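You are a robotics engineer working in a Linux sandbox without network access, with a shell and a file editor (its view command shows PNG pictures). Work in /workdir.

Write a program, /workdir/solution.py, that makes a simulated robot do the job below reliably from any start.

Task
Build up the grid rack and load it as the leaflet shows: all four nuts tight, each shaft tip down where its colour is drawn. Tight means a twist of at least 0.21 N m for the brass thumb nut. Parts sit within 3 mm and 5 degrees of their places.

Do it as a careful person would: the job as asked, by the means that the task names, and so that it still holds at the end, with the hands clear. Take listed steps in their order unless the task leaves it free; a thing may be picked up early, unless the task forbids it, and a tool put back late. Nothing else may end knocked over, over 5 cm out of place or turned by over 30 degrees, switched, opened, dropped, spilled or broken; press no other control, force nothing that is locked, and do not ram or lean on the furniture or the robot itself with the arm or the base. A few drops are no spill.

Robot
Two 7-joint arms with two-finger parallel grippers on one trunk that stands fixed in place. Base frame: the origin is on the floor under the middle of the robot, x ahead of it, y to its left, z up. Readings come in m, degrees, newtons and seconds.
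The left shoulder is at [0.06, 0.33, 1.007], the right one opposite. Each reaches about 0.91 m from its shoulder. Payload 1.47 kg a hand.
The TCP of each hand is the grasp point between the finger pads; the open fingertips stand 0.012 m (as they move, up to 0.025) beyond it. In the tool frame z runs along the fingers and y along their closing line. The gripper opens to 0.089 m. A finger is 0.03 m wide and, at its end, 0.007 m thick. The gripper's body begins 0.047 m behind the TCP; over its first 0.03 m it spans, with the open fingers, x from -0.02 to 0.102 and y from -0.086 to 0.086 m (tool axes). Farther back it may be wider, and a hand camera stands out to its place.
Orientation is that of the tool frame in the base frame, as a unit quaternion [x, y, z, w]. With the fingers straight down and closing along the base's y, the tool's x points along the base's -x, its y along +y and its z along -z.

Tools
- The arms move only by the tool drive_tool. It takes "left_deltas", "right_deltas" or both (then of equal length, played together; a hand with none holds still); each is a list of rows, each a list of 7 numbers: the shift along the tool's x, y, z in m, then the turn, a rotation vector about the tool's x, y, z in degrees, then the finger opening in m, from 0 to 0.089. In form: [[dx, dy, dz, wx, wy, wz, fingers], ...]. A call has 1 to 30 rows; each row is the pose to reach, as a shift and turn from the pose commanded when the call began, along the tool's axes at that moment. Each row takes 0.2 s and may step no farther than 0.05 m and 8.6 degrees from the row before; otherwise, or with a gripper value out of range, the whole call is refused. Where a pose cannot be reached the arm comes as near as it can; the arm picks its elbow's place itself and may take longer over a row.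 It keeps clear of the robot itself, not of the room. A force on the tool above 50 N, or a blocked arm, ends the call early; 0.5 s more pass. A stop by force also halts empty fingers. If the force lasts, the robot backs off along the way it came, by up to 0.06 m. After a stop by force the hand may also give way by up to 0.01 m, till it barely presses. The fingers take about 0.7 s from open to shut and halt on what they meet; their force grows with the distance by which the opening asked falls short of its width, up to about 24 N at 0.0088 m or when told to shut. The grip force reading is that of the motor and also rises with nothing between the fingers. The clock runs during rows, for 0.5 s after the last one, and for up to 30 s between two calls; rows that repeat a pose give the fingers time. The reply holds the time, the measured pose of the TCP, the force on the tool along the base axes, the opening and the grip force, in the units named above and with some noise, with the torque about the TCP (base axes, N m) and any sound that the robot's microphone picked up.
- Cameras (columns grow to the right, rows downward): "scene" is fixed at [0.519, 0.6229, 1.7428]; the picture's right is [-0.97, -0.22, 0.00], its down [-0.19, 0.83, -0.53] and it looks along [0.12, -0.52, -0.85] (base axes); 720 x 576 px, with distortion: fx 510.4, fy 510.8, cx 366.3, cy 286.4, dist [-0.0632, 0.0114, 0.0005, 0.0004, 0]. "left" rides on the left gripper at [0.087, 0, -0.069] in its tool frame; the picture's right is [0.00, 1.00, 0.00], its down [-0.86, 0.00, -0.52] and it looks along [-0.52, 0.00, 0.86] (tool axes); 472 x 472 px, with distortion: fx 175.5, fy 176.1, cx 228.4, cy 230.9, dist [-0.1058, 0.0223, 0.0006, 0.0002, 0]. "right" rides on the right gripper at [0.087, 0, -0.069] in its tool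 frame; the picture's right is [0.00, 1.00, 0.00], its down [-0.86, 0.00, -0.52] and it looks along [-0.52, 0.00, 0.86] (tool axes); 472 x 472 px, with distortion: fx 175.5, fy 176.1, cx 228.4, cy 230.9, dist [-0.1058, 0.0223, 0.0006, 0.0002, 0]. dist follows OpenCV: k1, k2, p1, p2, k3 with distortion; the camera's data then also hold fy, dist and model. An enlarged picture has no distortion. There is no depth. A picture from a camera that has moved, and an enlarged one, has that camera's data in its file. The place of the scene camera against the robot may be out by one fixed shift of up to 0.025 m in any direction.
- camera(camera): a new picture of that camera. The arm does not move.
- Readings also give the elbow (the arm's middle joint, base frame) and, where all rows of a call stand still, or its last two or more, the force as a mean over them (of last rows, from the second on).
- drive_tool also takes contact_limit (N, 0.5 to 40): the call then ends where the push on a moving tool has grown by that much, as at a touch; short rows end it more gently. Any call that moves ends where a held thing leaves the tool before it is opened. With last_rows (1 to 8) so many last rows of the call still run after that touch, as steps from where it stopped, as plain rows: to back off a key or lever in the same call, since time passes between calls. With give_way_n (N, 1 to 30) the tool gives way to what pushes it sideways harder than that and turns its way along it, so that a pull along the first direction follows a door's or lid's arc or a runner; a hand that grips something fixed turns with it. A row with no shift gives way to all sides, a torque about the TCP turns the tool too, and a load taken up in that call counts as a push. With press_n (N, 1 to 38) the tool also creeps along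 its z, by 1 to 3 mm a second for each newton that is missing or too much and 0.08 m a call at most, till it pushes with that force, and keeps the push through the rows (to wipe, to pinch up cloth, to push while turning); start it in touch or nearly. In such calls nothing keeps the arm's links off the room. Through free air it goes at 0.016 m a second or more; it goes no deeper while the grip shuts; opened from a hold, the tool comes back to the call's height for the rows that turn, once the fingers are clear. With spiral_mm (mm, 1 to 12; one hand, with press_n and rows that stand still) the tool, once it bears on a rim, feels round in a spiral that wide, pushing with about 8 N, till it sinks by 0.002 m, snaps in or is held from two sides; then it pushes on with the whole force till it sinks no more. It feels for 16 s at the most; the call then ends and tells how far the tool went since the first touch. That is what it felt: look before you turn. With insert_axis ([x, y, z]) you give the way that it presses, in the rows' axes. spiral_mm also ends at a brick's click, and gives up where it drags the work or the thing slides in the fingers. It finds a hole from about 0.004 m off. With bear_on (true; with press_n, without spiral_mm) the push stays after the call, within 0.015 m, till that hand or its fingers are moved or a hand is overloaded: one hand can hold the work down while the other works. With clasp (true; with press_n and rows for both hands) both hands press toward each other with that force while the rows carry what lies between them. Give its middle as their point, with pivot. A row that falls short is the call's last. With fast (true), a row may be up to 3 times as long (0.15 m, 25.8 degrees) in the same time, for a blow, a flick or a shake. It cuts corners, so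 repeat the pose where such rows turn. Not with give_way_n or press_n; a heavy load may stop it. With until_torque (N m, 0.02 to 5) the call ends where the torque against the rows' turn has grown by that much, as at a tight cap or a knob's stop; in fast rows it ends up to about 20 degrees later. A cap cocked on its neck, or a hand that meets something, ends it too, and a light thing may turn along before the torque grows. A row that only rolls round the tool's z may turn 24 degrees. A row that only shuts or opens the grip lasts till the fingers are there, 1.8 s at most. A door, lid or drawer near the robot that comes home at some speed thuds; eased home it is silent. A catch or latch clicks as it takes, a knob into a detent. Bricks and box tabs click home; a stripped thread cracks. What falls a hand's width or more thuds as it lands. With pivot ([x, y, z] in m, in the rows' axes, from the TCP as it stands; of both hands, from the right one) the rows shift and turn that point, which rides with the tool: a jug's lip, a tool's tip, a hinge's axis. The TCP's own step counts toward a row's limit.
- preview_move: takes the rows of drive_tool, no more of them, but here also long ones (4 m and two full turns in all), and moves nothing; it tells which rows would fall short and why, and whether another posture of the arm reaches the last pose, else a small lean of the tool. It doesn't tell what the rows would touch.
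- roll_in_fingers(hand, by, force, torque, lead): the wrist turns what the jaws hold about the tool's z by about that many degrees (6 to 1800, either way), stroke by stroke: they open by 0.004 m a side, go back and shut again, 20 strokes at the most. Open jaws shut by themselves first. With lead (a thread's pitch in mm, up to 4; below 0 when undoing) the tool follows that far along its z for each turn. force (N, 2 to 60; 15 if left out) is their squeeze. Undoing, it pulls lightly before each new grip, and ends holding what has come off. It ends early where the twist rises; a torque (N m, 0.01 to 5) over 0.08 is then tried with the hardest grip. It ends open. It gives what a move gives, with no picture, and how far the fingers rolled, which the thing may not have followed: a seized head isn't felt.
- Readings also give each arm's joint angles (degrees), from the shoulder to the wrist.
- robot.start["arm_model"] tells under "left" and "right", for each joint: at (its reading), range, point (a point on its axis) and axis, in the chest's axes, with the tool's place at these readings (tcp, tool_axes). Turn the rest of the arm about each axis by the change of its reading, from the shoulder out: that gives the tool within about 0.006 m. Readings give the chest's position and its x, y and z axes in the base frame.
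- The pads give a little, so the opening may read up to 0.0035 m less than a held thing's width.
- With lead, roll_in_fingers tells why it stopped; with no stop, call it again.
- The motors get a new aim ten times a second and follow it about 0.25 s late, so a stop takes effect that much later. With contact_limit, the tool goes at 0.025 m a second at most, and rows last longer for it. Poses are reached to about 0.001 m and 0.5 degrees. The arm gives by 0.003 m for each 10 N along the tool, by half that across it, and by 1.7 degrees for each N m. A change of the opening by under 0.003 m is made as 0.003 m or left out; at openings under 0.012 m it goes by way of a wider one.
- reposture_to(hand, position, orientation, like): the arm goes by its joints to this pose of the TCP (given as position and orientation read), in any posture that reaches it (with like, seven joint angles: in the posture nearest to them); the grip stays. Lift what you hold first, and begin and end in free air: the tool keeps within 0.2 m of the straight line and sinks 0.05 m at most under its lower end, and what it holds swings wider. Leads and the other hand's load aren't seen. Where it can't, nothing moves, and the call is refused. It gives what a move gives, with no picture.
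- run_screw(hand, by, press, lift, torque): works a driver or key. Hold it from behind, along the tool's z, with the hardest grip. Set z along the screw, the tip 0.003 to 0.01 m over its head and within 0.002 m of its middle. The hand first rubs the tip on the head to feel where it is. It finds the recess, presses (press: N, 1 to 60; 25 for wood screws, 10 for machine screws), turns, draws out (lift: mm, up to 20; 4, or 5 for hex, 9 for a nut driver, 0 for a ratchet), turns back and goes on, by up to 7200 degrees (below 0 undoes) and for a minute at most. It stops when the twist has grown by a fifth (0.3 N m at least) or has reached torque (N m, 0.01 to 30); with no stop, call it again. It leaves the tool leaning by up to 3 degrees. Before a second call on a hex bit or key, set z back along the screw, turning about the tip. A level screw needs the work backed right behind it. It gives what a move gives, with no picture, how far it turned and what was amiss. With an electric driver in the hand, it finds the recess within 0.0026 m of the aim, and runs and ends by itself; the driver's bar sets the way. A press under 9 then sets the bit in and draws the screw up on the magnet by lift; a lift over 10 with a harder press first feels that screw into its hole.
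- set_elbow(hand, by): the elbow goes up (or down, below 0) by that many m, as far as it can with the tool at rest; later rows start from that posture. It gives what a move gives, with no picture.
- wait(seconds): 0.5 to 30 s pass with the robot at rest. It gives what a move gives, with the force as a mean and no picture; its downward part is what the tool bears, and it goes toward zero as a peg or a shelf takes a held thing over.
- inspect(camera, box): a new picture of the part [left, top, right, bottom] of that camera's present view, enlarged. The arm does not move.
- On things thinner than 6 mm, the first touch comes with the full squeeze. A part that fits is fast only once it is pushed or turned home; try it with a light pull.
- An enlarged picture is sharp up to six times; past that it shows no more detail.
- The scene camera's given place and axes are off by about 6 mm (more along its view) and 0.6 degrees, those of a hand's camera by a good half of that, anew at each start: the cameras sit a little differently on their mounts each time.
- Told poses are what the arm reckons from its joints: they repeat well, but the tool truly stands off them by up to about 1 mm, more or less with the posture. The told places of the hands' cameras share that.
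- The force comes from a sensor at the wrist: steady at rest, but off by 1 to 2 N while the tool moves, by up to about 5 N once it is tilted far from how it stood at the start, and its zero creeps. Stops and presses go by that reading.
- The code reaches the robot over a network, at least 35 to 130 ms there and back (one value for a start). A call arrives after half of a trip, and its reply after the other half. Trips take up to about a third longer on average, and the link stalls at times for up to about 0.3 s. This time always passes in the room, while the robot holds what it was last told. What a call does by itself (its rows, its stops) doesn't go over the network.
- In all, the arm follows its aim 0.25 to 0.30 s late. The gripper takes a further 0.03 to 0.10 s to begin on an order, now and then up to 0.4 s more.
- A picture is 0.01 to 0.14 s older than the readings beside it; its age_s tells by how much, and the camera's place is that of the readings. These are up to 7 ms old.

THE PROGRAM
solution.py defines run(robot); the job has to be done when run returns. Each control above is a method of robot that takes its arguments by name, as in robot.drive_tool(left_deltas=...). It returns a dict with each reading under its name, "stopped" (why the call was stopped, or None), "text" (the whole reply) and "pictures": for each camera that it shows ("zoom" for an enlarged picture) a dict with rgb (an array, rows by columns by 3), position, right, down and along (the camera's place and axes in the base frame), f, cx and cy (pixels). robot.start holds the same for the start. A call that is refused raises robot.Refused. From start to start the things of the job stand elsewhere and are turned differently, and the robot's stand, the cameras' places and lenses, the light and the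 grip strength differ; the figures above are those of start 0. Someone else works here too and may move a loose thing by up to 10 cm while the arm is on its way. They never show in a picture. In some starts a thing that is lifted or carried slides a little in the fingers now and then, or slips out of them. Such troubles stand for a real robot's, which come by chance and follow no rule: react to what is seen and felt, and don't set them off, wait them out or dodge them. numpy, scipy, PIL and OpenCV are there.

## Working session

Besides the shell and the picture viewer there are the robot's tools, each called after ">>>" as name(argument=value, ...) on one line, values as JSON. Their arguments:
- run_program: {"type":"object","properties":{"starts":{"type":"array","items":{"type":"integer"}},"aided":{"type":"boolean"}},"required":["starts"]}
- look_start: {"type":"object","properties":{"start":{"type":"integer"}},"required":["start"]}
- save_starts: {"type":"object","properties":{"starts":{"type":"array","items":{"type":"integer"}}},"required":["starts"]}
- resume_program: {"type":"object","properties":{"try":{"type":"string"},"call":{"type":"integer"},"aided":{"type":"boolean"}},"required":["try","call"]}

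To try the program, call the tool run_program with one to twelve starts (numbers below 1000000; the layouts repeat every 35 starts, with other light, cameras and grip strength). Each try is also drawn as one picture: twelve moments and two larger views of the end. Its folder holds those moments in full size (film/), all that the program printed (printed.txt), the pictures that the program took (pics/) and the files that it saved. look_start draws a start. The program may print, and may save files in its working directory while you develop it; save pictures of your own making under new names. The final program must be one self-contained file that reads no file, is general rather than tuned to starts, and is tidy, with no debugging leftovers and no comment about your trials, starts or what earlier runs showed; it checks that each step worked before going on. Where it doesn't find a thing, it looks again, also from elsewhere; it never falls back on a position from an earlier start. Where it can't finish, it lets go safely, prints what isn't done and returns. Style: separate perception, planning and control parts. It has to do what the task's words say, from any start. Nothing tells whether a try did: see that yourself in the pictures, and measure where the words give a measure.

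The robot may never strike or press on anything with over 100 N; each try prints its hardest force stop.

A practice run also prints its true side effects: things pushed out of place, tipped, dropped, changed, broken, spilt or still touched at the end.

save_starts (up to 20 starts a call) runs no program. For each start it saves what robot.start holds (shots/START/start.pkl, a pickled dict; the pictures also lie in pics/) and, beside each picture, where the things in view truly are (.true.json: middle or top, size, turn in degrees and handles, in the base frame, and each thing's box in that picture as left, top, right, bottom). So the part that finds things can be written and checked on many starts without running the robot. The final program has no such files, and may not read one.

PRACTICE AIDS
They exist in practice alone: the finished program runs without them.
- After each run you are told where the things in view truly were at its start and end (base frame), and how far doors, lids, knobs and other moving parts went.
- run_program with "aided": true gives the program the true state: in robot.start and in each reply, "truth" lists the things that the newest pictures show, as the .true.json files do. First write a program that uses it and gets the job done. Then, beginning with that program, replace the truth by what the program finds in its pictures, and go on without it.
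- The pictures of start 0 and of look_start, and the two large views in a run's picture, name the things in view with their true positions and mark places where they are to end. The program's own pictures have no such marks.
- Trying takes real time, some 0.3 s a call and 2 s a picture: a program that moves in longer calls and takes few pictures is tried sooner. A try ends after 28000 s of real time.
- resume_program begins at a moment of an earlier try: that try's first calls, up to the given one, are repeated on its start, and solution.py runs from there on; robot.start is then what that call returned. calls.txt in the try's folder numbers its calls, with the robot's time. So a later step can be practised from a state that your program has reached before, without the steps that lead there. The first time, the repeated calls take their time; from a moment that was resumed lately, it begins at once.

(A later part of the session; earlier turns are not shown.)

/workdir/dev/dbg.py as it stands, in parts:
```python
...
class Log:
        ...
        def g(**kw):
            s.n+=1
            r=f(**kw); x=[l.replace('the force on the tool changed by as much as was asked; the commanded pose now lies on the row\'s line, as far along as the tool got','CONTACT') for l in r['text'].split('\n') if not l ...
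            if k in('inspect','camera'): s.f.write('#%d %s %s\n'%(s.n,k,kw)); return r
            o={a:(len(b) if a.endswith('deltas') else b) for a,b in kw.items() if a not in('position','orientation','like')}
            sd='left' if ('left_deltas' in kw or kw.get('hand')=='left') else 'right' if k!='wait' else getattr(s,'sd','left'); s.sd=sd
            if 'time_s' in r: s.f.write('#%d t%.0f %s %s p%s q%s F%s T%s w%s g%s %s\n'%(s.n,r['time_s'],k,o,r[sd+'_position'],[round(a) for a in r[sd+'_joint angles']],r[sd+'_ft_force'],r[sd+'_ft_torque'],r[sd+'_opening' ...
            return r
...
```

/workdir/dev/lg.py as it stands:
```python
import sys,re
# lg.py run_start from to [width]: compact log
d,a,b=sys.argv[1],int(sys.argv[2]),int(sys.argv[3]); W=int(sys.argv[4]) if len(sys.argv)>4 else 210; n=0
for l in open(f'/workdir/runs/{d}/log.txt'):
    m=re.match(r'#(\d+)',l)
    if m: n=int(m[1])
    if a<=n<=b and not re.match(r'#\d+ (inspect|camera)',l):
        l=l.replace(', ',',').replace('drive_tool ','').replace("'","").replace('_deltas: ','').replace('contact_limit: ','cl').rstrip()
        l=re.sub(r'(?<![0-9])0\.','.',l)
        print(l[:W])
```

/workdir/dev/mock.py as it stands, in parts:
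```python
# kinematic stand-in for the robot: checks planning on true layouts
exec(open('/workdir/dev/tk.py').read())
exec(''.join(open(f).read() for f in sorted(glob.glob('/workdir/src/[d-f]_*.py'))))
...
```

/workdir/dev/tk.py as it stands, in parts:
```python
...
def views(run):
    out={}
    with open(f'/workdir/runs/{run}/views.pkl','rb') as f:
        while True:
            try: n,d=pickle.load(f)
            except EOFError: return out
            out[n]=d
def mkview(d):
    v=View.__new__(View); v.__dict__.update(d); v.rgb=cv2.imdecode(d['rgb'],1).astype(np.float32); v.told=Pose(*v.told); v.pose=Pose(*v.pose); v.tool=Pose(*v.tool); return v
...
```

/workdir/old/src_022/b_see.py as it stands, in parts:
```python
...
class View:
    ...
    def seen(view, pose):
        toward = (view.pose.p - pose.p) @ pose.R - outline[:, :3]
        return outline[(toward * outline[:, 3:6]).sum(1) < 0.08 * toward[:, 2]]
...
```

```bash
cd /workdir; python3 dev/lg.py 023_start0 92 146 200
```

```text
#92 t164 {left9} p[.5831,.4224,.8797] q[20,16,-34,150,-13,-36,16] F[.4,-.1,-.2] T[.01,.13,.04] w.0222 g23.8
#93 t171 {left30} p[.6026,.1159,.8564] q[41,25,-21,139,-6,-34,14] F[.3,.4,-.7] T[-.02,.06,-.04] w.0226 g23.9
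#94 t177 {left24} p[.6196,-.0233,1.0141] q[25,13,5,119,-13,-4,11] F[.1,.5,-.9] T[-.03,.0,-.04] w.0222 g24.2
>> locate [[645.0,-39.6,905.4]] -> [647.2,-39.8,905.4] .0s
>> find_top [spacer [619.2,-23.3,1028.5]] -> [616.3,-21.9,1007.1] .1s
>> locate [[616.4,-22.4,901.1]] -> None .0s
#97 t179 {left7} p[.6505,-.0414,1.0306] q[24,18,7,110,-12,2,10] F[.1,.5,-1.1] T[-.05,-.04,-.03] w.0222 g23.9
#98 t180 {left4} p[.6512,-.041,1.024] q[25,18,6,110,-13,0,11] F[.2,.8,-.9] T[-.06,-.01,-.07] w.0222 g24.2
#99 t182 {left4} p[.65,-.0414,1.0226] q[25,18,7,110,-13,1,10] F[.3,.7,-.5] T[-.02,.05,-.06] w.0222 g23.5
#100 t183 {left4} p[.6506,-.0411,1.0242] q[26,18,5,110,-13,1,11] F[-.1,.9,-.8] T[-.07,-.02,-.06] w.0222 g24.1
#101 t185 {left8,cl4.0} p[.6507,-.0405,1.0085] q[25,20,6,111,-13,-2,11] F[-.2,.7,-.6] T[-.03,-.01,-.03] w.0222 g23.9
#102 t189 {left24,cl7.0} p[.6506,-.0409,.9352] q[32,27,-2,113,-13,-12,12] F[-.1,.8,-.7] T[-.06,-.04,-.05] w.0222 g23.5 stopped in row 18 (left hand): CONTACT
#103 t191 {left9,cl12.0} p[.6511,-.0412,.9323] q[32,28,-2,113,-13,-13,12] F[-.3,.9,-.8] T[-.08,-.07,-.06] w.0218 g23.9 stopped in row 5 (left hand): CONTACT
#104 t193 {left8,cl16.0} p[.6512,-.0417,.9236] q[33,29,-3,113,-12,-15,12] F[-.2,.8,-.2] T[-.07,-.02,-.06] w.0218 g24.2 stopped in row 6 (left hand): CONTACT
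#105 t194 {left1} p[.6503,-.0418,.9237] q[32,28,-3,113,-13,-14,12] F[.3,.4,.3] T[.01,.05,-.03] w.0456 g.0 heard: thud
#106 t196 {left8} p[.6499,-.0422,.9842] q[28,22,3,112,-13,-5,11] F[.3,1.0,.2] T[-.06,.02,-.1] w.0456 g.1 heard: thud
#107 t197 {left5} p[.6448,-.0392,.9349] q[31,26,-1,114,-13,-10,12] F[.0,.5,-.1] T[-.03,-.02,-.02] w.0558 g.1
>> find_top [spacer [645.0,-39.6,885.4]] -> None .0s
>> arrived  -> False .0s
!! install the spacer does not sit in its place
#109 t200 {left9} p[.6449,-.0394,.995] q[26,20,5,112,-13,-2,10] F[.1,.2,.0] T[.0,.0,.0] w.0558 g.1
== install [spacer [-.074 -.119 .106] method]
#110 t202 {left5} p[.6451,-.0394,.9362] q[32,26,-2,114,-13,-9,12] F[.1,.8,.3] T[-.04,.03,-.07] w.0558 g.1
>> find_top [spacer [645.0,-39.6,885.4]] -> None .0s
>> arrived  -> False .1s
== seek [spacer [648.4,-40.8,863.6]]
#112 t206 {left21} p[.3806,.4702,1.1172] q[5,-40,-19,129,-15,74,10] F[-.1,-.1,.3] T[.02,-.02,.01] w.0558 g.0
#113 t210 {right16} p[.5688,-.0798,1.0332] q[26,3,0,110,0,48,0] F[.0,.0,-.1] T[.01,.03,.01] w.0889 g.0
#115 t214 {right11} p[.6052,-.2164,.9789] q[8,11,-11,111,53,62,-107] F[-.3,.6,.0] T[-.06,.04,-.05] w.0889 g.1
#117 t216 {right7} p[.6053,-.2164,1.0799] q[7,6,-12,101,47,71,-96] F[.2,.8,.0] T[-.07,.07,-.01] w.0889 g.1
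#118 t220 reposture_to {hand: right} p[.4831,.0321,1.0804] q[59,6,-3,101,-45,70,94] F[.3,-.3,.8] T[.06,.11,.04] w.0889 g.0
#119 t222 {right6} p[.4829,.0322,.9786] q[58,11,-3,111,-50,60,105] F[.2,-.5,.8] T[.07,.1,.06] w.0889 g.1
>> measure  -> None 2.2s
>> measure  -> None 2.1s
>> measure  -> None 2.2s
>> measure  -> None 2.3s
>> measure  -> None 2.8s
>> measure  -> None 2.4s
>> measure  -> None 2.1s
>> measure  -> None 2.2s
>> measure  -> None 2.2s
>> measure  -> None 2.3s
>> measure  -> None 2.1s
>> measure  -> None 2.3s
>> examine  -> None 30.0s
#121 t256 {right19} p[.3808,-.4712,1.1153] q[45,-56,-38,126,-40,89,33] F[.0,-.2,.0] T[.02,.02,.02] w.0889 g.1
#122 t259 {left15} p[.5399,.1162,1.0315] q[29,-5,-4,119,-1,46,1] F[-.5,.1,.4] T[.0,-.06,.02] w.0889 g.1
#124 t263 {left11} p[.4563,.001,.9787] q[34,4,22,119,-52,62,109] F[-.1,-.5,.8] T[.03,.05,.05] w.0889 g.1
#126 t265 {left7} p[.4565,.0022,1.0794] q[34,-1,22,110,-45,71,97] F[-.1,-.5,.4] T[.05,.0,.06] w.0889 g.0
#127 t270 reposture_to {hand: left} p[.5698,.2536,1.0792] q[5,-1,-13,109,45,72,-97] F[-.4,1.2,-.2] T[-.13,-.08,.03] w.0889 g.1
#128 t272 {left6} p[.5702,.2529,.9789] q[5,4,-12,119,51,62,-109] F[.1,.9,.1] T[-.06,-.01,-.01] w.0889 g.1
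>> measure  -> None 2.9s
>> measure  -> None 2.5s
>> measure  -> None 2.9s
>> measure  -> None 3.4s
>> measure  -> None 2.6s
>> measure  -> None 2.3s
>> measure  -> None 2.2s
>> measure  -> None 2.3s
>> measure  -> None 2.3s
>> measure  -> None 2.3s
>> measure  -> None 2.4s
>> measure  -> None 2.4s
>> examine  -> None 33.4s
#130 t306 {left17} p[.3804,.4704,1.1173] q[-29,-37,3,129,4,73,-7] F[-.1,-.2,.6] T[.03,-.02,.01] w.0889 g.1
#131 t309 {right13} p[.5337,-.2029,1.0343] q[83,-27,-59,124,-32,53,24] F[.0,.1,.1] T[-.03,.02,.01] w.0889 g.0
#133 t311 {right6} p[.5335,-.2034,1.0797] q[84,-28,-56,118,-31,61,23] F[-.3,.1,-.1] T[-.01,-.02,.01] w.0889 g.0
#134 t314 reposture_to {hand: right} p[.5419,-.3441,1.0802] q[-19,-6,-1,115,45,73,-100] F[-.2,.7,.0] T[-.07,.03,-.05] w.0889 g.1
#135 t316 {right6} p[.541,-.3443,.9787] q[-18,-2,-1,125,50,62,-110] F[-.2,.6,.0] T[-.07,.03,-.04] w.0889 g.1
#137 t318 {right7} p[.5415,-.3443,1.0808] q[-18,-7,-2,115,45,73,-99] F[-.1,.6,-.1] T[-.05,.03,-.04] w.0889 g.1
#138 t323 reposture_to {hand: right} p[.4697,-.0762,1.0809] q[35,-7,14,115,-44,72,98] F[.1,-.2,.6] T[.04,.04,.04] w.0889 g.0
#139 t325 {right6} p[.4707,-.0771,.9783] q[34,-2,14,125,-50,62,110] F[.0,-.1,.6] T[.03,.04,.05] w.0889 g.1
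>> measure  -> space[579.7,-38.9,873.7] ax[-.248,-.752,.61] 2.6s
>> examine  -> space[579.7,-38.9,873.7] ax[-.248,-.752,.61] 5.8s
>> arrived  -> False .0s
>> workable  -> [G(right P([570.0,-68.2,897.5] z[.874,.482,-.069]) sp15.0 m9.2) [P([579.5,-88.5,921.3] z[.874,.482,-.069]) P([570.0,-68.2,897.5] z[.874,.482,-.069]) P([579.5,-88.5,921.3] z[.874,.482,-
== pick [space[579.7,-38.9,873.7] ax[-.248,-.752,.61] G(right P([570.0,-68.2,897.5] z[.874,.482,-.069]) sp15.0 m9.2)]
#141 t332 {right7} p[.4707,-.0771,1.0807] q[34,-7,15,115,-44,72,98] F[.3,-.1,.5] T[.03,.08,.01] w.0889 g.0
#142 t336 reposture_to {hand: right} p[.5788,-.0889,1.08] q[-46,67,99,142,20,-65,-34] F[.2,.7,1.0] T[-.08,.18,-.06] w.0889 g.1
#143 t338 {right8} p[.5801,-.0883,.9218] q[-40,85,73,141,-10,-72,-33] F[.1,.5,1.1] T[-.09,.2,-.05] w.0449 g.0
>> refit [space[579.7,-38.9,873.7] ax[-.248,-.752,.61]] -> None .0s
!! pick the spacer was not where it had been
#145 t341 {right10} p[.5797,-.0876,.9816] q[-42,78,83,143,1,-71,-33] F[.2,.7,.9] T[-.09,.18,-.07] w.0449 g.1
== install [spacer [-.074 -.119 .106] method]
>> arrived  -> False .0s
== seek [spacer [579.7,-38.9,873.7]]
#146 t343 {right7} p[.5802,-.0882,1.0805] q[-46,66,98,141,20,-65,-34] F[.2,.7,.9] T[-.07,.18,-.07] w.0449 g.0
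```

```bash
cd /workdir && cat > dev/v.py <<'EOF'
# v.py run n n n ... : montage of stored views
exec(open('/workdir/dev/tk.py').read())
import sys
ims=[];W=int(os.environ.get('W',340))
for a in sys.argv[1:]:
    if 'start' in a: V=views(a); continue
    im=cv2.resize(mkview(V[int(a)]).rgb.clip(0,255).astype(np.uint8),(W,W),interpolation=cv2.INTER_AREA); cv2.putText(im,a,(4,14),0,.5,(255,255,0)); ims.append(im)
c=int(os.environ.get('C',4)); c=min(c,len(ims)); ims+=[ims[0]*0]*(-len(ims)%c)
Image.fromarray(np.vstack([np.hstack(ims[k:k+c]) for k in range(0,len(ims),c)])).save('/workdir/pics/a.png')
EOF
grep -n "inspect" runs/023_start0/log.txt | awk -F'[# ]' '{print $2}' | tr '\n' ' ' | cut -c1-200; python3 dev/v.py 023_start0 89 96 114 116 120 132 140 144
```

```text
6 8 10 12 14 16 18 20 24 25 26 27 28 31 33 35 37 39 41 45 47 51 58 59 66 69 77 78 85 88 95 96 108 111 114 116 120 123 125 129 132 136 140 144 149 151 155 158 162 166 169 173 177 181 186 188 192 195 19Traceback (most recent call last):
  File "/workdir/dev/v.py", line 7, in <module>
    im=cv2.resize(mkview(V[int(a)]).rgb.clip(0,255).astype(np.uint8),(W,W),interpolation=cv2.INTER_AREA); cv2.putText(im,a,(4,14),0,.5,(255,255,0)); ims.append(im)
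                         ~^^^^^^^^
KeyError: 89
```

```bash
cd /workdir && python3 dev/v.py 023_start0 78 88 96 114 116 120 136 140
```

```text
(no output)
```

View /workdir/pics/a.png

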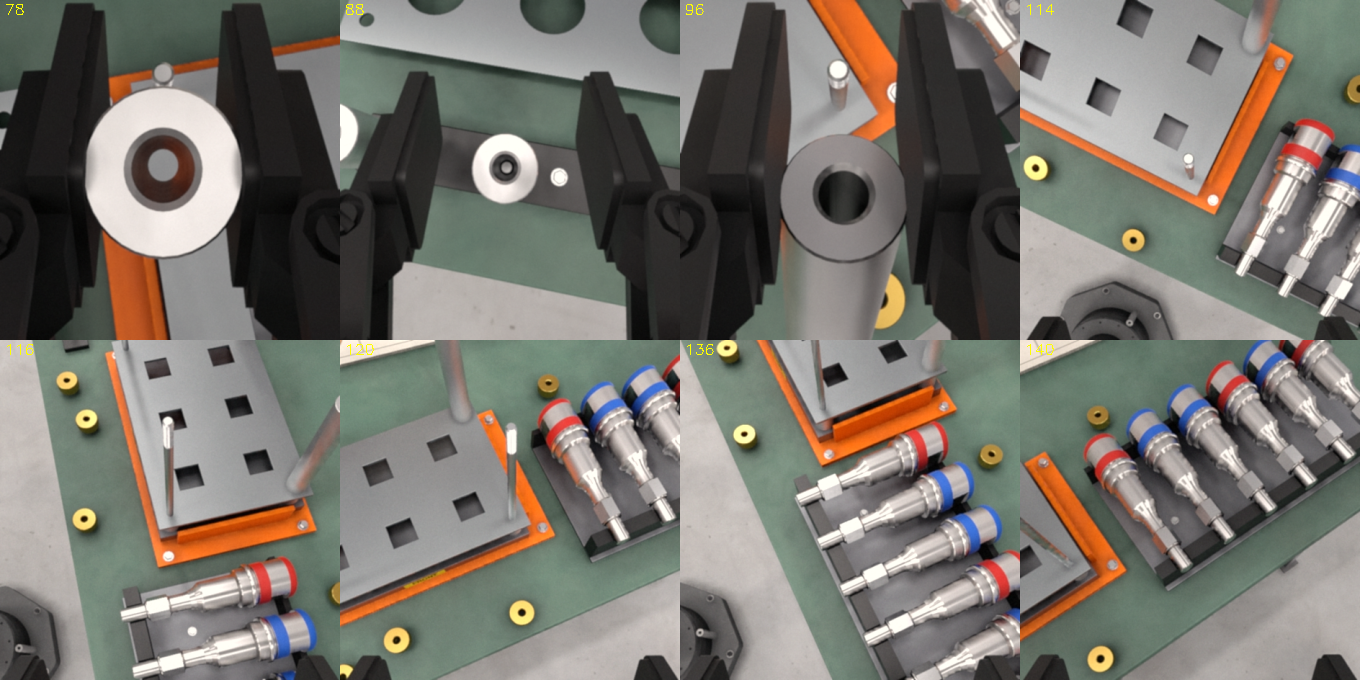

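```bash
cd /workdir && cat > dev/tr.py <<'EOF'
# tr.py run [word] [from to]: changes of true poses over the views
exec(open('/workdir/dev/tk.py').read())
import sys
V=views(sys.argv[1]); w=sys.argv[2] if len(sys.argv)>2 else ''; a,b=map(int,sys.argv[3:5]) if len(sys.argv)>3 else (0,9999); seen=set()
for n,d in V.items():
    for t in d['truth']:
        k=(t['name'],tuple(np.round(t['centre'],3)),round(t['yaw']/3),round(t['tilt']))
        if k not in seen:
            seen.add(k)
            if w in t['name'] and n>max(a,50) and n<=b: print(n,t['name'][-10:],t['centre'],t['yaw'],t['tilt'])
EOF
python3 dev/tr.py 023_start0 '' 50 116; python3 dev/lg.py 023_start0 89 91
```

```text
58 all spacer [0.764, -0.027, 0.974] -128.0 0
66 all spacer [0.795, -0.039, 0.834] -127.0 0
77 all spacer [0.764, 0.204, 0.977] -100.0 0
85 all spacer [0.794, 0.198, 0.834] -100.0 0
95 all spacer [0.596, -0.006, 0.958] -119.0 27
95  thumb nut [0.575, 0.133, 0.747] 133.0 0
108 all spacer [0.158, -0.031, 0.099] 29.0 180
108  thumb nut [0.547, -0.007, 0.747] -94.0 0
#89 t158 {left4} p[.5822,.4221,.883] q[21,15,-35,150,-14,-35,16] F[.1,-.2,.8] T[.01,.1,.05] w.0449 g.1
#90 t161 {left10,cl4.0} p[.5827,.4227,.8371] q[18,26,-32,148,-14,-44,20] F[.2,-.1,.7] T[.02,.09,.05] w.0449 g.0
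#91 t162 {left1} p[.5827,.4227,.837] q[18,26,-32,148,-14,-44,20] F[.2,-.1,.6] T[.01,.09,.04] w.0222 g24.2
```

```bash
cd /workdir && python3 dev/tr.py 023_start4 '' 50 240;  python3 dev/lg.py 023_start4 44 240 150 | grep -v "^#\|measure  -> None" | cut -c1-140
```

```text
75  thumb nut [0.83, 0.103, 0.748] 50.0 3
93  thumb nut [0.83, 0.104, 0.748] 43.0 3
112  thumb nut [0.829, 0.103, 0.748] 39.0 3
129  thumb nut [0.829, 0.103, 0.748] 37.0 3
147  thumb nut [0.829, 0.104, 0.748] 36.0 3
166  thumb nut [0.829, 0.104, 0.748] 32.0 4
185  thumb nut [0.829, 0.106, 0.748] 27.0 4
201 all spacer [0.765, -0.027, 0.976] -117.0 1
223 all spacer [0.794, -0.039, 0.834] -116.0 0
>> find_nuts  -> [nut[549.5,121.4,746.7] ax[.0,.0,1.0]] .0s
>> find_spacers  -> [space[581.3,359.6,798.2] ax[.0,.0,1.0] space[582.3,425.5,798.2] ax[.0,.0,1.0] space[580.1,294.5,798.2] ax[.0,.0,1.0] sp
>> find_plate  -> P([730.1,410.6,764.5] z[.006,.004,1.0]) .1s
== free_nuts []
== rearrange [nut[829.8,100.2,746.7] ax[.0,.0,1.0]]
>> workable  -> [None None] .0s
== drag [nut[829.8,100.2,746.7] ax[.0,.0,1.0]]
   T thumb nut [.83,.102,.748] yaw 55.0 tilt 3 [.739,.757]
   T thumb nut [.83,.102,.748] yaw 55.0 tilt 3 [.739,.757]
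>> refit [nut[829.8,100.2,746.7] ax[.0,.0,1.0]] -> nut[830.5,102.7,746.7] ax[.0,.0,1.0] .0s
== seek [nut [829.8,100.2,746.7]]
>> measure  -> nut[830.3,102.9,746.6] ax[.064,.006,.998] .7s
>> examine  -> nut[830.3,102.9,746.6] ax[.064,.006,.998] 1.0s
== rearrange [nut[830.3,102.9,746.6] ax[.064,.006,.998]]
>> workable  -> [None None] .0s
== drag [nut[830.3,102.9,746.6] ax[.064,.006,.998]]
   T thumb nut [.83,.102,.748] yaw 54.0 tilt 3 [.739,.757]
   T thumb nut [.83,.102,.748] yaw 54.0 tilt 3 [.739,.757]
>> refit [nut[830.3,102.9,746.6] ax[.064,.006,.998]] -> nut[830.6,103.0,746.6] ax[.064,.006,.998] .0s
== seek [nut [830.3,102.9,746.6]]
>> measure  -> nut[829.2,103.8,747.3] ax[.093,.022,.995] .7s
>> examine  -> nut[829.2,103.8,747.3] ax[.093,.022,.995] 1.0s
== rearrange [nut[829.2,103.8,747.3] ax[.093,.022,.995]]
>> workable  -> [None None] .0s
== drag [nut[829.2,103.8,747.3] ax[.093,.022,.995]]
   T thumb nut [.83,.103,.748] yaw 50.0 tilt 3 [.739,.757]
   T thumb nut [.83,.103,.748] yaw 50.0 tilt 3 [.739,.757]
>> refit [nut[829.2,103.8,747.3] ax[.093,.022,.995]] -> nut[829.5,103.8,747.3] ax[.093,.022,.995] .0s
== seek [nut [829.2,103.8,747.3]]
>> measure  -> nut[829.4,104.6,747.1] ax[.09,.019,.996] .6s
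>> examine  -> nut[829.4,104.6,747.1] ax[.09,.019,.996] 1.0s
== rearrange [nut[829.4,104.6,747.1] ax[.09,.019,.996]]
>> workable  -> [None None] .0s
== drag [nut[829.4,104.6,747.1] ax[.09,.019,.996]]
   T thumb nut [.83,.104,.748] yaw 43.0 tilt 3 [.739,.757]
   T thumb nut [.83,.104,.748] yaw 43.0 tilt 3 [.739,.757]
>> refit [nut[829.4,104.6,747.1] ax[.09,.019,.996]] -> nut[829.8,104.8,747.1] ax[.09,.019,.996] .0s
== seek [nut [829.4,104.6,747.1]]
>> measure  -> nut[828.7,103.5,747.0] ax[.065,.006,.998] .9s
>> examine  -> nut[828.7,103.5,747.0] ax[.065,.006,.998] 1.1s
== rearrange [nut[828.7,103.5,747.0] ax[.065,.006,.998]]
>> workable  -> [None None] .0s
== drag [nut[828.7,103.5,747.0] ax[.065,.006,.998]]
   T thumb nut [.829,.103,.748] yaw 39.0 tilt 3 [.739,.757]
   T thumb nut [.829,.103,.748] yaw 39.0 tilt 3 [.739,.757]
>> refit [nut[828.7,103.5,747.0] ax[.065,.006,.998]] -> nut[828.9,103.6,747.0] ax[.065,.006,.998] .0s
== seek [nut [828.7,103.5,747.0]]
>> measure  -> nut[828.7,104.0,746.7] ax[.071,.018,.997] .7s
>> examine  -> nut[828.7,104.0,746.7] ax[.071,.018,.997] 1.0s
== rearrange [nut[828.7,104.0,746.7] ax[.071,.018,.997]]
>> workable  -> [None None] .0s
== drag [nut[828.7,104.0,746.7] ax[.071,.018,.997]]
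   T thumb nut [.829,.103,.748] yaw 37.0 tilt 3 [.739,.757]
   T thumb nut [.829,.103,.748] yaw 37.0 tilt 3 [.739,.757]
>> refit [nut[828.7,104.0,746.7] ax[.071,.018,.997]] -> nut[829.0,104.3,746.7] ax[.071,.018,.997] .0s
== seek [nut [828.7,104.0,746.7]]
>> measure  -> nut[828.6,104.2,746.8] ax[.097,.025,.995] .7s
>> examine  -> nut[828.6,104.2,746.8] ax[.097,.025,.995] .9s
== rearrange [nut[828.6,104.2,746.8] ax[.097,.025,.995]]
>> workable  -> [None None] .0s
== drag [nut[828.6,104.2,746.8] ax[.097,.025,.995]]
   T thumb nut [.829,.104,.748] yaw 36.0 tilt 3 [.739,.757]
   T thumb nut [.829,.104,.748] yaw 36.0 tilt 3 [.739,.757]
>> refit [nut[828.6,104.2,746.8] ax[.097,.025,.995]] -> nut[828.7,104.3,746.8] ax[.097,.025,.995] .0s
== seek [nut [828.6,104.2,746.8]]
>> measure  -> nut[828.6,105.1,747.2] ax[.051,-.015,.999] .8s
>> examine  -> nut[828.6,105.1,747.2] ax[.051,-.015,.999] 1.1s
== rearrange [nut[828.6,105.1,747.2] ax[.051,-.015,.999]]
>> workable  -> [None None] .0s
== drag [nut[828.6,105.1,747.2] ax[.051,-.015,.999]]
   T thumb nut [.829,.104,.748] yaw 32.0 tilt 4 [.739,.757]
   T thumb nut [.829,.104,.748] yaw 32.0 tilt 4 [.739,.757]
>> refit [nut[828.6,105.1,747.2] ax[.051,-.015,.999]] -> nut[828.9,105.5,747.2] ax[.051,-.015,.999] .0s
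== seek [nut [828.6,105.1,747.2]]
>> measure  -> nut[828.4,106.5,746.6] ax[.064,-.017,.998] 1.1s
>> examine  -> nut[828.4,106.5,746.6] ax[.064,-.017,.998] 1.4s
== install [spacer [.074 -.119 .106] method]
>> arrived  -> False .0s
>> arrived  -> False .0s
>> workable  -> [G(left P([580.1,294.5,837.2] z[.784,.0,-.621]) sp12.8 m11.7) [P([580.1,294.5,882.2] z[.784,.0,-.621]) P([580.1,294.5,837.2]
== pick [space[580.1,294.5,798.2] ax[.0,.0,1.0] G(left P([580.1,294.5,837.2] z[.784,.0,-.621]) sp12.8 m11.7)]
   T ll spacer [.582,.292,.799] yaw -90.0 tilt 0 [.746,.852]
>> refit [space[580.1,294.5,798.2] ax[.0,.0,1.0]] -> space[582.3,295.2,798.2] ax[.0,.0,1.0] .0s
>> locate [[792.2,-39.0,905.2]] -> [796.1,-36.7,905.2] .0s
   T ll spacer [.765,-.027,.976] yaw -117.0 tilt 1 [.923,1.03]
>> find_top [spacer [765.8,-25.6,1028.2]] -> [766.4,-24.3,1030.0] .0s
>> locate [[766.2,-24.2,924.0]] -> [765.6,-24.1,924.0] .0s
   T ll spacer [.794,-.039,.834] yaw -116.0 tilt 0 [.78,.887]
>> find_top [spacer [792.2,-39.0,885.2]] -> [795.1,-37.3,889.3] .0s
>> arrived  -> False .0s
!! install the spacer does not sit in its place
== install [spacer [.074 -.119 .106] method]
   T ll spacer [.794,-.039,.834] yaw -116.0 tilt 0 [.78,.887]
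>> find_top [spacer [792.2,-39.0,885.2]] -> [794.8,-37.1,889.5] .0s
>> arrived  -> False .1s
== seek [spacer [794.8,-36.8,834.7]]
>> measure  -> space[675.7,-76.4,801.8] ax[-1.0,.003,.009] 2.2s
>> examine  -> space[675.7,-76.4,801.8] ax[-1.0,.003,.009] 5.3s
>> arrived  -> False .0s
>> workable  -> [None None] .0s
== rearrange [space[675.7,-76.4,801.8] ax[-1.0,.003,.009]]
>> workable  -> [G(right P([708.1,-86.3,818.5] z[-.18,.493,-.851]) sp11.2 m8.4) [P([708.0,-105.8,852.2] z[-.18,.493,-.851]) P([708.1,-86.3,8
== pick [space[675.7,-76.4,801.8] ax[-1.0,.003,.009] G(right P([708.1,-86.3,818.5] z[-.18,.493,-.851]) sp11.2 m8.4)]
>> refit [space[675.7,-76.4,801.8] ax[-1.0,.003,.009]] -> None .1s
!! pick the spacer was not where it had been
== install [spacer [.074 -.119 .106] method]
>> arrived  -> False .0s
== seek [spacer [675.7,-76.4,801.8]]
```

```bash
cd /workdir && python3 dev/lg.py 023_start5 466 492 215 | grep -v workable; python3 dev/v.py 023_start5 $(grep  "inspect" runs/023_start5/log.txt | awk -F'[# ]' '$2>470 && $2<492 {print $2}' | head -4)
```

```text
#466 t1234 {left16} p[.3801,.4706,1.1163] q[-9,-37,-10,129,-7,73,2] F[-1.0,-.2,-.3] T[.03,-.15,-.04] w.0378 g.1
#467 t1238 {right18} p[.6677,-.1903,.8301] q[10,38,3,87,-3,55,15] F[.4,.4,-.1] T[-.07,.02,.02] w.0483 g.0
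   T ded shaft [.66,-.19,.78] yaw .0 tilt 90 [.756,.804]
>> refit [red s[659.0,-189.8,779.5] ax[1.0,-.006,.0]] -> red s[659.0,-189.3,779.5] ax[1.0,-.006,.0] .0s
#469 t1240 {right4} p[.6684,-.1894,.8302] q[10,38,4,86,-3,56,15] F[.4,.6,-.2] T[-.09,.03,.02] w.0483 g.1
#470 t1242 {right9,cl4.0} p[.6683,-.1895,.786] q[10,42,4,88,-2,51,15] F[.5,.8,.2] T[-.12,.05,.01] w.0483 g.0
#471 t1243 {right1} p[.6679,-.1901,.7861] q[10,42,4,88,-2,51,15] F[-.1,-.6,.5] T[-.13,.02,.01] w.0323 g28.2
#472 t1245 {right7} p[.6685,-.19,.8106] q[10,40,4,87,-2,54,15] F[.6,-.6,-8.4] T[-.14,.05,-.09] w.0323 g28.5
== pass_shaft [P([10.7,.0,-9.0] z[.766,.0,-.643])]
>> handover  -> [P([718.0,-176.5,923.5] z[.259,.966,-.002]) P([719.0,-170.0,990.5] z[.492,-.587,-.643])] .1s
#473 t1252 {right28} p[.7182,-.1756,.9247] q[-54,82,76,93,25,40,-113] F[.1,.7,-9.1] T[-.12,.0,-.01] w.0323 g28.3
#474 t1258 {left24} p[.7213,-.1685,1.0406] q[25,46,18,63,2,24,-19] F[-.2,-1.0,-.9] T[.01,-.08,.07] w.0557 g.0
   T ded shaft [.72,-.168,.916] yaw 75.0 tilt 19 [.823,1.009]
>> find_top [red shaft [718.5,-169.9,1005.1]] -> [726.9,-150.7,1016.4] .1s
#476 t1260 {left5,cl5.0} p[.7272,-.1513,1.0283] q[21,45,21,67,3,22,-23] F[-.2,-1.2,-.9] T[.04,-.07,.09] w.0557 g.0
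   T ded shaft [.72,-.168,.916] yaw 75.0 tilt 19 [.823,1.009]
>> find_top [red shaft [726.9,-150.7,1016.4]] -> [728.1,-143.7,1008.4] .1s
#478 t1262 {left7,cl5.0} p[.7279,-.1443,.9947] q[20,46,22,71,4,17,-25] F[-1.1,-1.5,-.2] T[.03,-.05,.09] w.0557 g.4
>> find_top [red shaft [728.1,-143.7,1008.4]] -> [728.1,-140.4,998.2] .1s
#480 t1263 {left3,cl5.0} p[.7277,-.1433,.9904] q[19,47,22,71,4,16,-25] F[-.9,-2.2,-.2] T[.0,-.07,.12] w.0557 g.3 stopped in row 3 (left hand): CONTACT
#481 t1265 {left8} p[.7284,-.1408,1.0347] q[20,44,22,68,3,22,-24] F[-.4,-1.3,-.7] T[.04,-.09,.11] w.055 g.0
!! pass_shaft the fingers did not get down beside the shafts head
== install [red shaft [.0413 -.0792 .158] method]
== pass_shaft [P([10.7,.0,-9.0] z[.766,.0,-.643])]
>> handover  -> [P([720.0,-174.9,923.9] z[.259,.966,-.002]) P([721.1,-168.4,991.0] z[.492,-.587,-.643])] .1s
#482 t1267 {right6} p[.7191,-.1751,.9189] q[-53,83,75,92,24,41,-113] F[.1,.7,-9.0] T[-.15,.0,-.01] w.0323 g27.9
#483 t1269 {left4} p[.7209,-.1686,1.0413] q[24,46,19,64,2,24,-20] F[-.4,-1.4,-.7] T[.05,-.08,.11] w.055 g.1
   T ded shaft [.721,-.167,.911] yaw 75.0 tilt 20 [.818,1.004]
>> find_top [red shaft [720.1,-168.1,1000.3]] -> [727.0,-149.0,1009.1] .1s
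#485 t1271 {left6,cl5.0} p[.7261,-.1489,1.0198] q[21,45,21,69,3,20,-23] F[-.5,-1.4,-.9] T[.04,-.1,.12] w.0557 g.1
   T ded shaft [.721,-.167,.911] yaw 75.0 tilt 20 [.818,1.004]
>> find_top [red shaft [727.0,-149.0,1009.1]] -> [729.2,-142.2,1003.6] .1s
#487 t1273 {left7,cl5.0} p[.7291,-.1424,.9898] q[19,47,22,71,3,16,-25] F[-.6,-1.7,.0] T[.03,-.02,.08] w.0557 g.3
>> find_top [red shaft [729.2,-142.2,1003.6]] -> [729.5,-138.6,993.2] .1s
#489 t1274 {left3,cl5.0} p[.7288,-.1416,.9854] q[19,47,23,72,3,16,-25] F[-.4,-2.1,-.9] T[.05,-.03,.1] w.0557 g.1 stopped in row 3 (left hand): CONTACT
#490 t1277 {left8} p[.7297,-.1385,1.0303] q[19,44,22,68,3,22,-24] F[-.1,-1.3,-1.0] T[.03,-.08,.09] w.055 g.1
!! pass_shaft the fingers did not get down beside the shafts head
== install [red shaft [.0413 -.0792 .158] method]
== pass_shaft [P([10.7,.0,-9.0] z[.766,.0,-.643])]
>> handover  -> [P([720.0,-174.9,923.9] z[.259,.966,-.002]) P([721.1,-168.4,991.0] z[.492,-.587,-.643])] .1s
#491 t1279 {right6} p[.7197,-.1743,.9203] q[-53,82,75,92,25,40,-113] F[.3,.3,-9.2] T[-.12,-.01,.03] w.0323 g27.8
#492 t1280 {left4} p[.7207,-.1688,1.0413] q[24,46,19,63,2,24,-20] F[-.2,-1.4,-.6] T[.08,-.05,.1] w.0557 g.0
```

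View /workdir/pics/a.png

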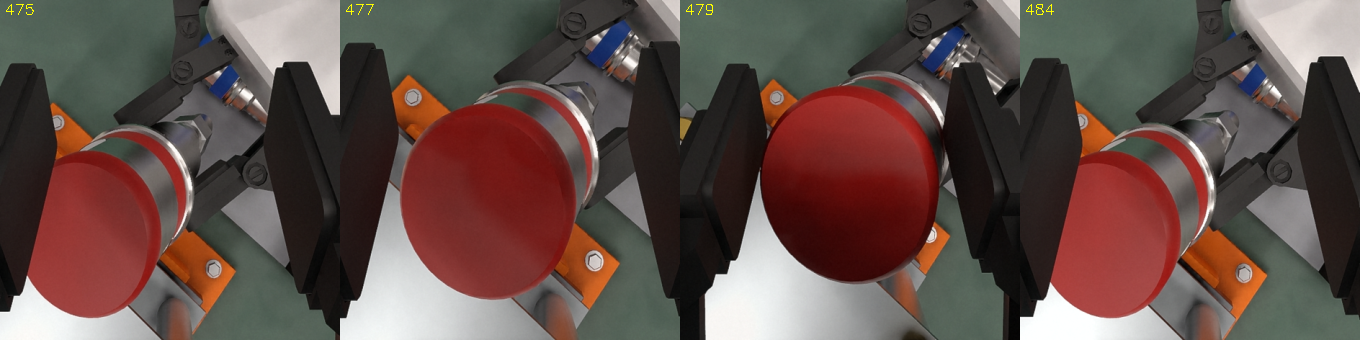

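```bash
cd /workdir && for s in 1 8 9; do echo s$s; awk '/== pass_shaft/{f=1} f&&/T ded shaft/{print; f=0}' runs/023_start$s/log.txt | head -6 | cut -c15-; done; python3 dev/lg.py 023_start8 436 450 170 | grep -v "workable\|handover";  python3 dev/lg.py 023_start1 570 576 170 | grep -v "workable\|handover"
```

```text
s1
 [0.731, -0.219, 0.916] yaw 85.0 tilt 0 [0.826, 1.006]
 [0.689, -0.217, 0.914] yaw 75.0 tilt 19 [0.821, 1.006]
 [0.69, -0.217, 0.914] yaw 75.0 tilt 19 [0.821, 1.006]
 [0.69, -0.217, 0.913] yaw 75.0 tilt 19 [0.82, 1.006]
 [0.69, -0.216, 0.913] yaw 75.0 tilt 19 [0.82, 1.006]
 [0.691, -0.217, 0.913] yaw 75.0 tilt 20 [0.82, 1.005]
s8
 [0.68, -0.217, 0.915] yaw 75.0 tilt 23 [0.823, 1.007]
 [0.679, -0.219, 0.912] yaw 75.0 tilt 25 [0.821, 1.004]
 [0.68, -0.218, 0.913] yaw 75.0 tilt 26 [0.822, 1.005]
 [0.681, -0.219, 0.915] yaw 75.0 tilt 25 [0.823, 1.006]
 [0.68, -0.218, 0.916] yaw 75.0 tilt 25 [0.824, 1.007]
 [0.68, -0.219, 0.916] yaw 75.0 tilt 26 [0.824, 1.007]
s9
 [0.732, -0.12, 0.915] yaw 85.0 tilt 0 [0.825, 1.005]
 [0.732, -0.12, 0.915] yaw 86.0 tilt 1 [0.825, 1.006]
 [0.73, -0.119, 0.915] yaw 85.0 tilt 0 [0.825, 1.005]
 [0.731, -0.119, 0.915] yaw 85.0 tilt 0 [0.824, 1.005]
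 [0.732, -0.119, 0.916] yaw 85.0 tilt 0 [0.826, 1.006]
 [0.732, -0.119, 0.914] yaw 75.0 tilt 1 [0.823, 1.004]
#436 t1225 {left5} p[.6475,.0996,.9518] q[22,33,0,74,0,73,0] F[-.2,.5,-.4] T[-.07,-.08,.0] w.0376 g.0 stops so far: 1,the hardest at 50 N
   T ll spacer [.646,.098,.834] yaw -121.0 tilt 0 [.78,.887]
   T thumb nut [.646,.099,.897] yaw 161.0 tilt 0 [.89,.905]
>> find_top [nut [647.0,99.0,904.1]] -> [649.4,98.4,907.4] .0s
== install [red shaft [.0413 -.0792 .158] method]
>> arrived  -> False .0s
>> arrived  -> False .0s
== pick [red s[659.8,-239.2,779.8] ax[1.0,-.011,.0] G(right P([668.8,-239.3,785.8] z[-.0,-.0,-1.0]) sp8.9 m7.0)]
#438 t1230 {left17} p[.3797,.4703,1.1183] q[2,-39,-17,128,-13,75,8] F[.1,.5,-.2] T[-.06,-.04,-.01] w.0376 g.1 stops so far: 1,the hardest at 50 N
#439 t1234 {right17} p[.6689,-.2393,.8306] q[7,36,2,89,-1,54,10] F[.9,.8,-.8] T[-.09,.11,.02] w.0476 g.1 stops so far: 1,the hardest at 50 N
   T ded shaft [.66,-.24,.78] yaw .0 tilt 90 [.756,.804]
>> refit [red s[659.8,-239.2,779.8] ax[1.0,-.011,.0]] -> red s[659.3,-239.2,779.8] ax[1.0,.0,.0] .1s
#441 t1236 {right4} p[.6689,-.2392,.8305] q[7,36,2,89,-2,55,10] F[.4,.9,-.6] T[-.11,.05,.01] w.0476 g.0 stops so far: 1,the hardest at 50 N
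#442 t1238 {right9,cl4.0} p[.668,-.2395,.7865] q[7,40,2,91,-2,49,9] F[.6,.8,-.3] T[-.08,.06,.02] w.0476 g.1 stops so far: 1,the hardest at 50 N
#443 t1239 {right1} p[.6679,-.2397,.7861] q[7,40,2,91,-2,49,9] F[.7,.4,-.5] T[-.11,.11,.02] w.0325 g28.1 stops so far: 1,the hardest at 50 N
#444 t1241 {right7} p[.6679,-.2399,.812] q[7,38,2,90,-2,52,9] F[.1,.4,-7.1] T[-.12,.01,-.02] w.0325 g27.3 stops so far: 1,the hardest at 50 N
== pass_shaft [P([10.7,.0,-9.0] z[.766,.0,-.643])]
#445 t1248 {right28} p[.6784,-.2245,.9233] q[-58,65,63,100,48,52,-127] F[3.7,-.3,-11.1] T[.18,-.04,.55] w.0325 g28.4 stops so far: 1,the hardest at 50 N
#446 t1254 {left25} p[.6806,-.2189,1.0396] q[34,45,12,64,2,22,-13] F[-.3,.5,.0] T[-.06,-.08,-.03] w.0556 g.0 stops so far: 1,the hardest at 50 N
   T ded shaft [.68,-.217,.915] yaw 75.0 tilt 23 [.823,1.007]
>> find_top [red shaft [679.8,-218.2,1004.7]] -> [687.3,-196.0,974.8] .1s
#448 t1257 {left12,cl5.0} p[.6847,-.2084,1.0176] q[32,45,13,69,3,18,-15] F[1.4,1.4,.1] T[-.05,-.16,-.02] w.0556 g.7 stops so far: 1,the hardest at 50 N | stopped in row 8
#449 t1259 {left6} p[.6877,-.1959,1.0357] q[29,43,15,69,3,20,-17] F[-.4,.4,-.4] T[-.08,-.12,.01] w.0553 g.1 stops so far: 1,the hardest at 50 N
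!! pass_shaft the fingers did not get down beside the shafts head
== install [red shaft [.0413 -.0792 .158] method]
== pass_shaft [P([10.7,.0,-9.0] z[.766,.0,-.643])]
#450 t1261 {right6} p[.6776,-.2266,.9203] q[-58,65,62,99,48,52,-127] F[3.2,-.5,-10.8] T[.13,-.02,.5] w.0325 g28.3 stops so far: 1,the hardest at 50 N
#570 t1414 {right4} p[.7192,-.2985,.8309] q[8,46,-8,73,6,61,-2] F[-.3,-1.0,.2] T[.16,-.06,-.02] w.048 g.0
#571 t1416 {right4} p[.7194,-.2984,.8323] q[8,46,-8,73,6,61,-2] F[-.2,-1.0,.2] T[.17,-.06,-.03] w.048 g.0
#572 t1417 {right4} p[.7193,-.2992,.8309] q[8,46,-8,72,7,62,-2] F[-.3,-.9,.4] T[.14,-.06,-.03] w.048 g.0
#573 t1420 {right9,cl4.0} p[.7193,-.298,.7856] q[8,49,-8,75,7,56,-2] F[-.1,-.9,.4] T[.14,-.04,-.02] w.048 g.1
#574 t1421 {right1} p[.7192,-.2981,.7857] q[8,49,-8,75,7,56,-2] F[-.1,.7,.5] T[.17,.0,-.15] w.0328 g27.8
#575 t1423 {right7} p[.72,-.299,.8119] q[8,47,-8,75,7,58,-2] F[.9,-2.5,-4.7] T[.11,-.28,-.16] w.0323 g28.2
== pass_shaft [P([10.7,.0,-9.0] z[.766,.0,-.643])]
#576 t1429 {right28} p[.6877,-.2251,.9227] q[-44,53,42,95,67,66,-134] F[.2,-1.2,-9.3] T[-.06,.06,.03] w.0323 g27.7
```

```bash
cd /workdir && python3 - <<'EOF'
import re,glob
for f in sorted(glob.glob('runs/02[23]_*/log.txt')):
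    L=[l for l in open(f) if re.match(r'#\d+ t',l)]; o=[]
    for a,b,c in zip(L,L[1:],L[2:]):
        w=lambda l:float(re.search(r' w([\d.]+) g',l)[1]); g=lambda l,k:eval(re.search(r' %s(\[.*?\])'%k,l)[1])
        if 'right' in b and .030<w(b)<.036 and w(a)>.04 and g(b,'p')[2]<.8:
            o.append('x%.0f z%.0f w%.1f Fz%.1f Ty%.2f;'%(g(b,'p')[0]*1e3%50,g(b,'p')[2]*1e3,w(b)*1e3,g(c,'F')[2]-g(a,'F')[2],g(c,'T')[1]-g(a,'T')[1]))
    if o: print(f[5:16],re.search(r' g([\d.]+)',[l for l in L if .030<w(l)<.036][0])[1],*o)
EOF
grep -n "BODY\|0\.081\|0\.07[0-9]" old/src_022/*.py | head
```

```text
022_start0/ 24.1 x28 z779 w31.6 Fz-8.9 Ty0.07; x27 z778 w31.6 Fz-9.1 Ty0.04;
022_start12 28.1 x28 z779 w32.0 Fz-9.0 Ty0.07; x29 z779 w31.7 Fz-9.1 Ty-0.02; x29 z780 w31.7 Fz-9.2 Ty0.06; x28 z779 w31.7 Fz-9.0 Ty0.09; x28 z779 w31.7 Fz-8.9 Ty0.05; x29 z780 w31.7 Fz-9.2 Ty0.02;
022_start3/ 27.9 x26 z778 w31.6 Fz-9.8 Ty0.03; x26 z778 w31.6 Fz-9.8 Ty0.09; x26 z777 w31.9 Fz-9.2 Ty0.12; x26 z778 w31.6 Fz-9.6 Ty0.12; x26 z778 w31.6 Fz-8.6 Ty0.17; x25 z777 w31.6 Fz-9.5 Ty0.01;
022_start5/ 27.8 x26 z778 w31.7 Fz-8.8 Ty0.08;
022_start6/ 28.3 x26 z777 w31.7 Fz-9.4 Ty0.09; x26 z777 w31.7 Fz-9.3 Ty0.10; x26 z776 w31.7 Fz-9.1 Ty0.08; x26 z776 w31.7 Fz-9.5 Ty0.06; x26 z777 w31.7 Fz-9.6 Ty0.06; x26 z778 w31.7 Fz-9.3 Ty0.03;
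023_start1/ 28.0 x19 z779 w32.3 Fz-8.7 Ty0.16; x19 z786 w32.8 Fz-5.1 Ty-0.24;
023_start5/ 28.2 x18 z786 w32.3 Fz-8.6 Ty0.00;
023_start8/ 28.1 x18 z786 w32.5 Fz-6.8 Ty-0.05;
023_start9/ 28.3 x20 z778 w32.4 Fz-9.4 Ty0.11; x20 z778 w32.4 Fz-9.1 Ty0.11; x20 z778 w32.4 Fz-9.0 Ty0.16; x20 z777 w32.4 Fz-9.2 Ty0.15; x19 z778 w32.4 Fz-9.5 Ty0.16; x20 z778 w31.6 Fz-9.5 Ty0.09;
old/src_022/a_head.py:23:CELLS = [(i * 0.0413, j * 0.0792) for i in (1, -1) for j in (1, 0, -1)]
old/src_022/a_head.py:24:CORNERS = [(i * 0.074, j * 0.119) for i in (1, -1) for j in (-1, 1)]
old/src_022/a_head.py:47:BODY_RADIUS = 0.016
old/src_022/a_head.py:53:SHAFT_BODY = (0.056, 0.095, 0.0158)
old/src_022/b_see.py:387:                              for part in (SHAFT_BAND, SHAFT_CAP, SHAFT_WAIST, SHAFT_BODY))
old/src_022/b_see.py:388:    steel = np.mean([colour_mask(colours(*part), "steel").mean() for part in (SHAFT_BODY, SHAFT_TIP)])
old/src_022/b_see.py:403:            if not 0.03 < np.ptp(spots, axis=0).max() < 0.075:
old/src_022/c_plan.py:35:    spheres = [(0.090, 0, -0.073, 0.022), (0.060, 0, -0.095, 0.012), (0, 0, -0.067, 0.021),
old/src_022/c_plan.py:226:                  "rack": [slab(self.rack, PLATE_HALF, -TABLE_DEPTH, 0), slab(self.rack, (0.075, 0.148), -TABLE_DEPTH, -0.01)],
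old/src_022/c_plan.py:354:PLATE_OPENING = 0.0756
```

```bash
cd /workdir && sed -i 's/| *stops so far.*//; ' /dev/null; python3 - <<'EOF'
s=open('/workdir/dev/lg.py').read()
s=s.replace("        print(l[:W])","        l=re.sub(r'stops so far: \\d+,the hardest at \\d+ N( \\| )?','',l)\n        if not re.match(r'>> (workable|handover|arrived|measure  -> None)',l): print(l[:W])")
open('/workdir/dev/lg.py','w').write(s)
EOF
python3 dev/lg.py 023_start8 70 80 260; echo; python3 dev/lg.py 023_start15 120 131 260; python3 dev/tr.py 023_start15 '' 100 135
```

```text
#70 t124 {left9} p[.7795,-.1291,1.08] q[14,59,48,44,-56,38,20] F[.0,1.0,.3] T[-.08,.0,-.1] w.0449 g.0
#71 t129 reposture_to {hand: left} p[.5831,.2579,1.0804] q[69,-6,-46,112,134,-30,-126] F[.1,1.1,.3] T[-.1,.05,-.12] w.0449 g.1
#72 t132 {left9} p[.5831,.2574,.8831] q[45,15,-32,150,11,-34,6] F[.1,1.0,.4] T[-.11,.05,-.12] w.0449 g.0
   T ll spacer [.582,.257,.799] yaw -90.0 tilt 0 [.746,.852]
>> refit [space[582.9,257.4,799.1] ax[.0,.0,1.0]] -> space[583.0,257.7,799.1] ax[.0,.0,1.0] .0s
#74 t134 {left9,cl4.0} p[.5832,.2566,.8383] q[40,25,-28,149,6,-41,13] F[.3,1.1,-.1] T[-.11,-.01,-.13] w.0449 g.2
#75 t136 {left1} p[.5831,.2568,.8384] q[40,25,-28,149,6,-41,13] F[.6,1.1,.3] T[-.08,.03,-.1] w.0228 g28.0
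#76 t138 {left9} p[.5831,.2567,.8793] q[44,16,-31,150,10,-34,6] F[.5,.7,-.6] T[-.07,.07,-.08] w.0228 g27.4
#77 t143 {left30} p[.6833,.1564,.865] q[34,31,-20,125,-4,-26,15] F[-.6,1.5,-.5] T[-.11,-.04,-.15] w.0228 g27.8 stopped in row 18 (left hand): the force on the tool passed its limit at 50 N (the readings are from after the stop); the commanded pose is now the m
!! install the left hand did not get where it was sent (stopped in row 18 (left hand): the force on the tool passed its limit at 50 N (the readings are from after the stop); the commanded pose is now the measured one)
== install [spacer [.074 .119 .106] method]
#78 t148 {left21} p[.7664,.1068,1.0155] q[13,26,4,99,-14,3,12] F[.0,1.1,-.9] T[-.11,-.02,-.13] w.0228 g27.9 
>> locate [[795.0,98.4,906.1]] -> [795.7,99.1,906.1] .0s
   T ll spacer [.766,.108,.976] yaw -107.0 tilt 0 [.923,1.029]
>> find_top [spacer [766.6,107.7,1029.2]] -> [766.9,107.5,1030.3] .0s
>> locate [[766.8,108.0,924.3]] -> [766.7,108.0,924.3] .0s

#120 t230 {left10,cl4.0} p[.5824,.5372,.8373] q[-6,27,-21,142,-14,-40,15] F[.0,-.2,.2] T[.01,-.02,.04] w.0445 g.0
#121 t231 {left1} p[.5822,.5372,.8372] q[-6,27,-21,142,-14,-40,15] F[-.1,.4,.5] T[.04,-.03,.04] w.0227 g23.8
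#122 t234 {left9} p[.5826,.5365,.8792] q[-5,18,-22,143,-15,-33,15] F[-.1,-.1,-1.0] T[.01,-.05,.02] w.0227 g23.5
#123 t241 {left30} p[.6103,.2659,.9708] q[20,0,-12,145,2,-16,-1] F[.0,-.1,-.7] T[.0,-.01,.02] w.0227 g24.3
#124 t244 {left8} p[.6161,.253,1.0137] q[9,-4,1,141,10,-8,-9] F[.2,.4,-.9] T[-.02,.02,-.03] w.0227 g23.8
>> locate [[645.6,248.4,905.8]] -> [647.2,248.7,905.8] .0s
   T ll spacer [.616,.251,.977] yaw -118.0 tilt 0 [.923,1.03]
>> find_top [spacer [616.6,252.5,1028.3]] -> [616.4,249.9,1030.8] .0s
>> locate [[616.3,249.4,924.8]] -> [616.2,249.6,924.8] .0s
#127 t247 {left6} p[.6469,.2591,1.0072] q[6,2,3,135,12,-8,-10] F[.8,4.1,-1.6] T[-.25,.0,-.26] w.0227 g23.1
!! install the left hand did not get where it was sent (out of reach)
== install [spacer [-.074 .119 .106] method]
#128 t250 {left8} p[.6155,.2492,1.0127] q[13,-4,-2,141,13,-9,-12] F[.6,.3,-.9] T[-.02,.06,-.01] w.0227 g23.9
!! install the left hand did not get where it was sent (out of reach)
== unload [Hand]
== put_down [Hand P([573.8,259.8,828.6] z[.785,.007,-.62]) .0387]
#129 t256 {left19} p[.5736,.2599,.8435] q[2,22,15,150,23,-45,-11] F[.2,-.3,-.6] T[.01,.03,.05] w.0227 g24.0
#130 t258 {left10,cl3.0} p[.5737,.2597,.8308] q[2,24,15,149,22,-47,-10] F[.1,-.2,-.1] T[.0,.0,.03] w.0227 g23.5 stopped in row 9 (left hand): CONTACT
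#131 t259 {left1} p[.5737,.2596,.8308] q[2,24,15,149,22,-47,-10] F[.1,-.1,.2] T[.0,-.01,.02] w.0384 g.2
104 all spacer [0.622, 0.025, 0.977] -138.0 0
114 all spacer [0.647, 0.011, 0.834] -138.0 0
125 all spacer [0.616, 0.251, 0.977] -118.0 0sed: couldn't edit /dev/null: not a regular file
```

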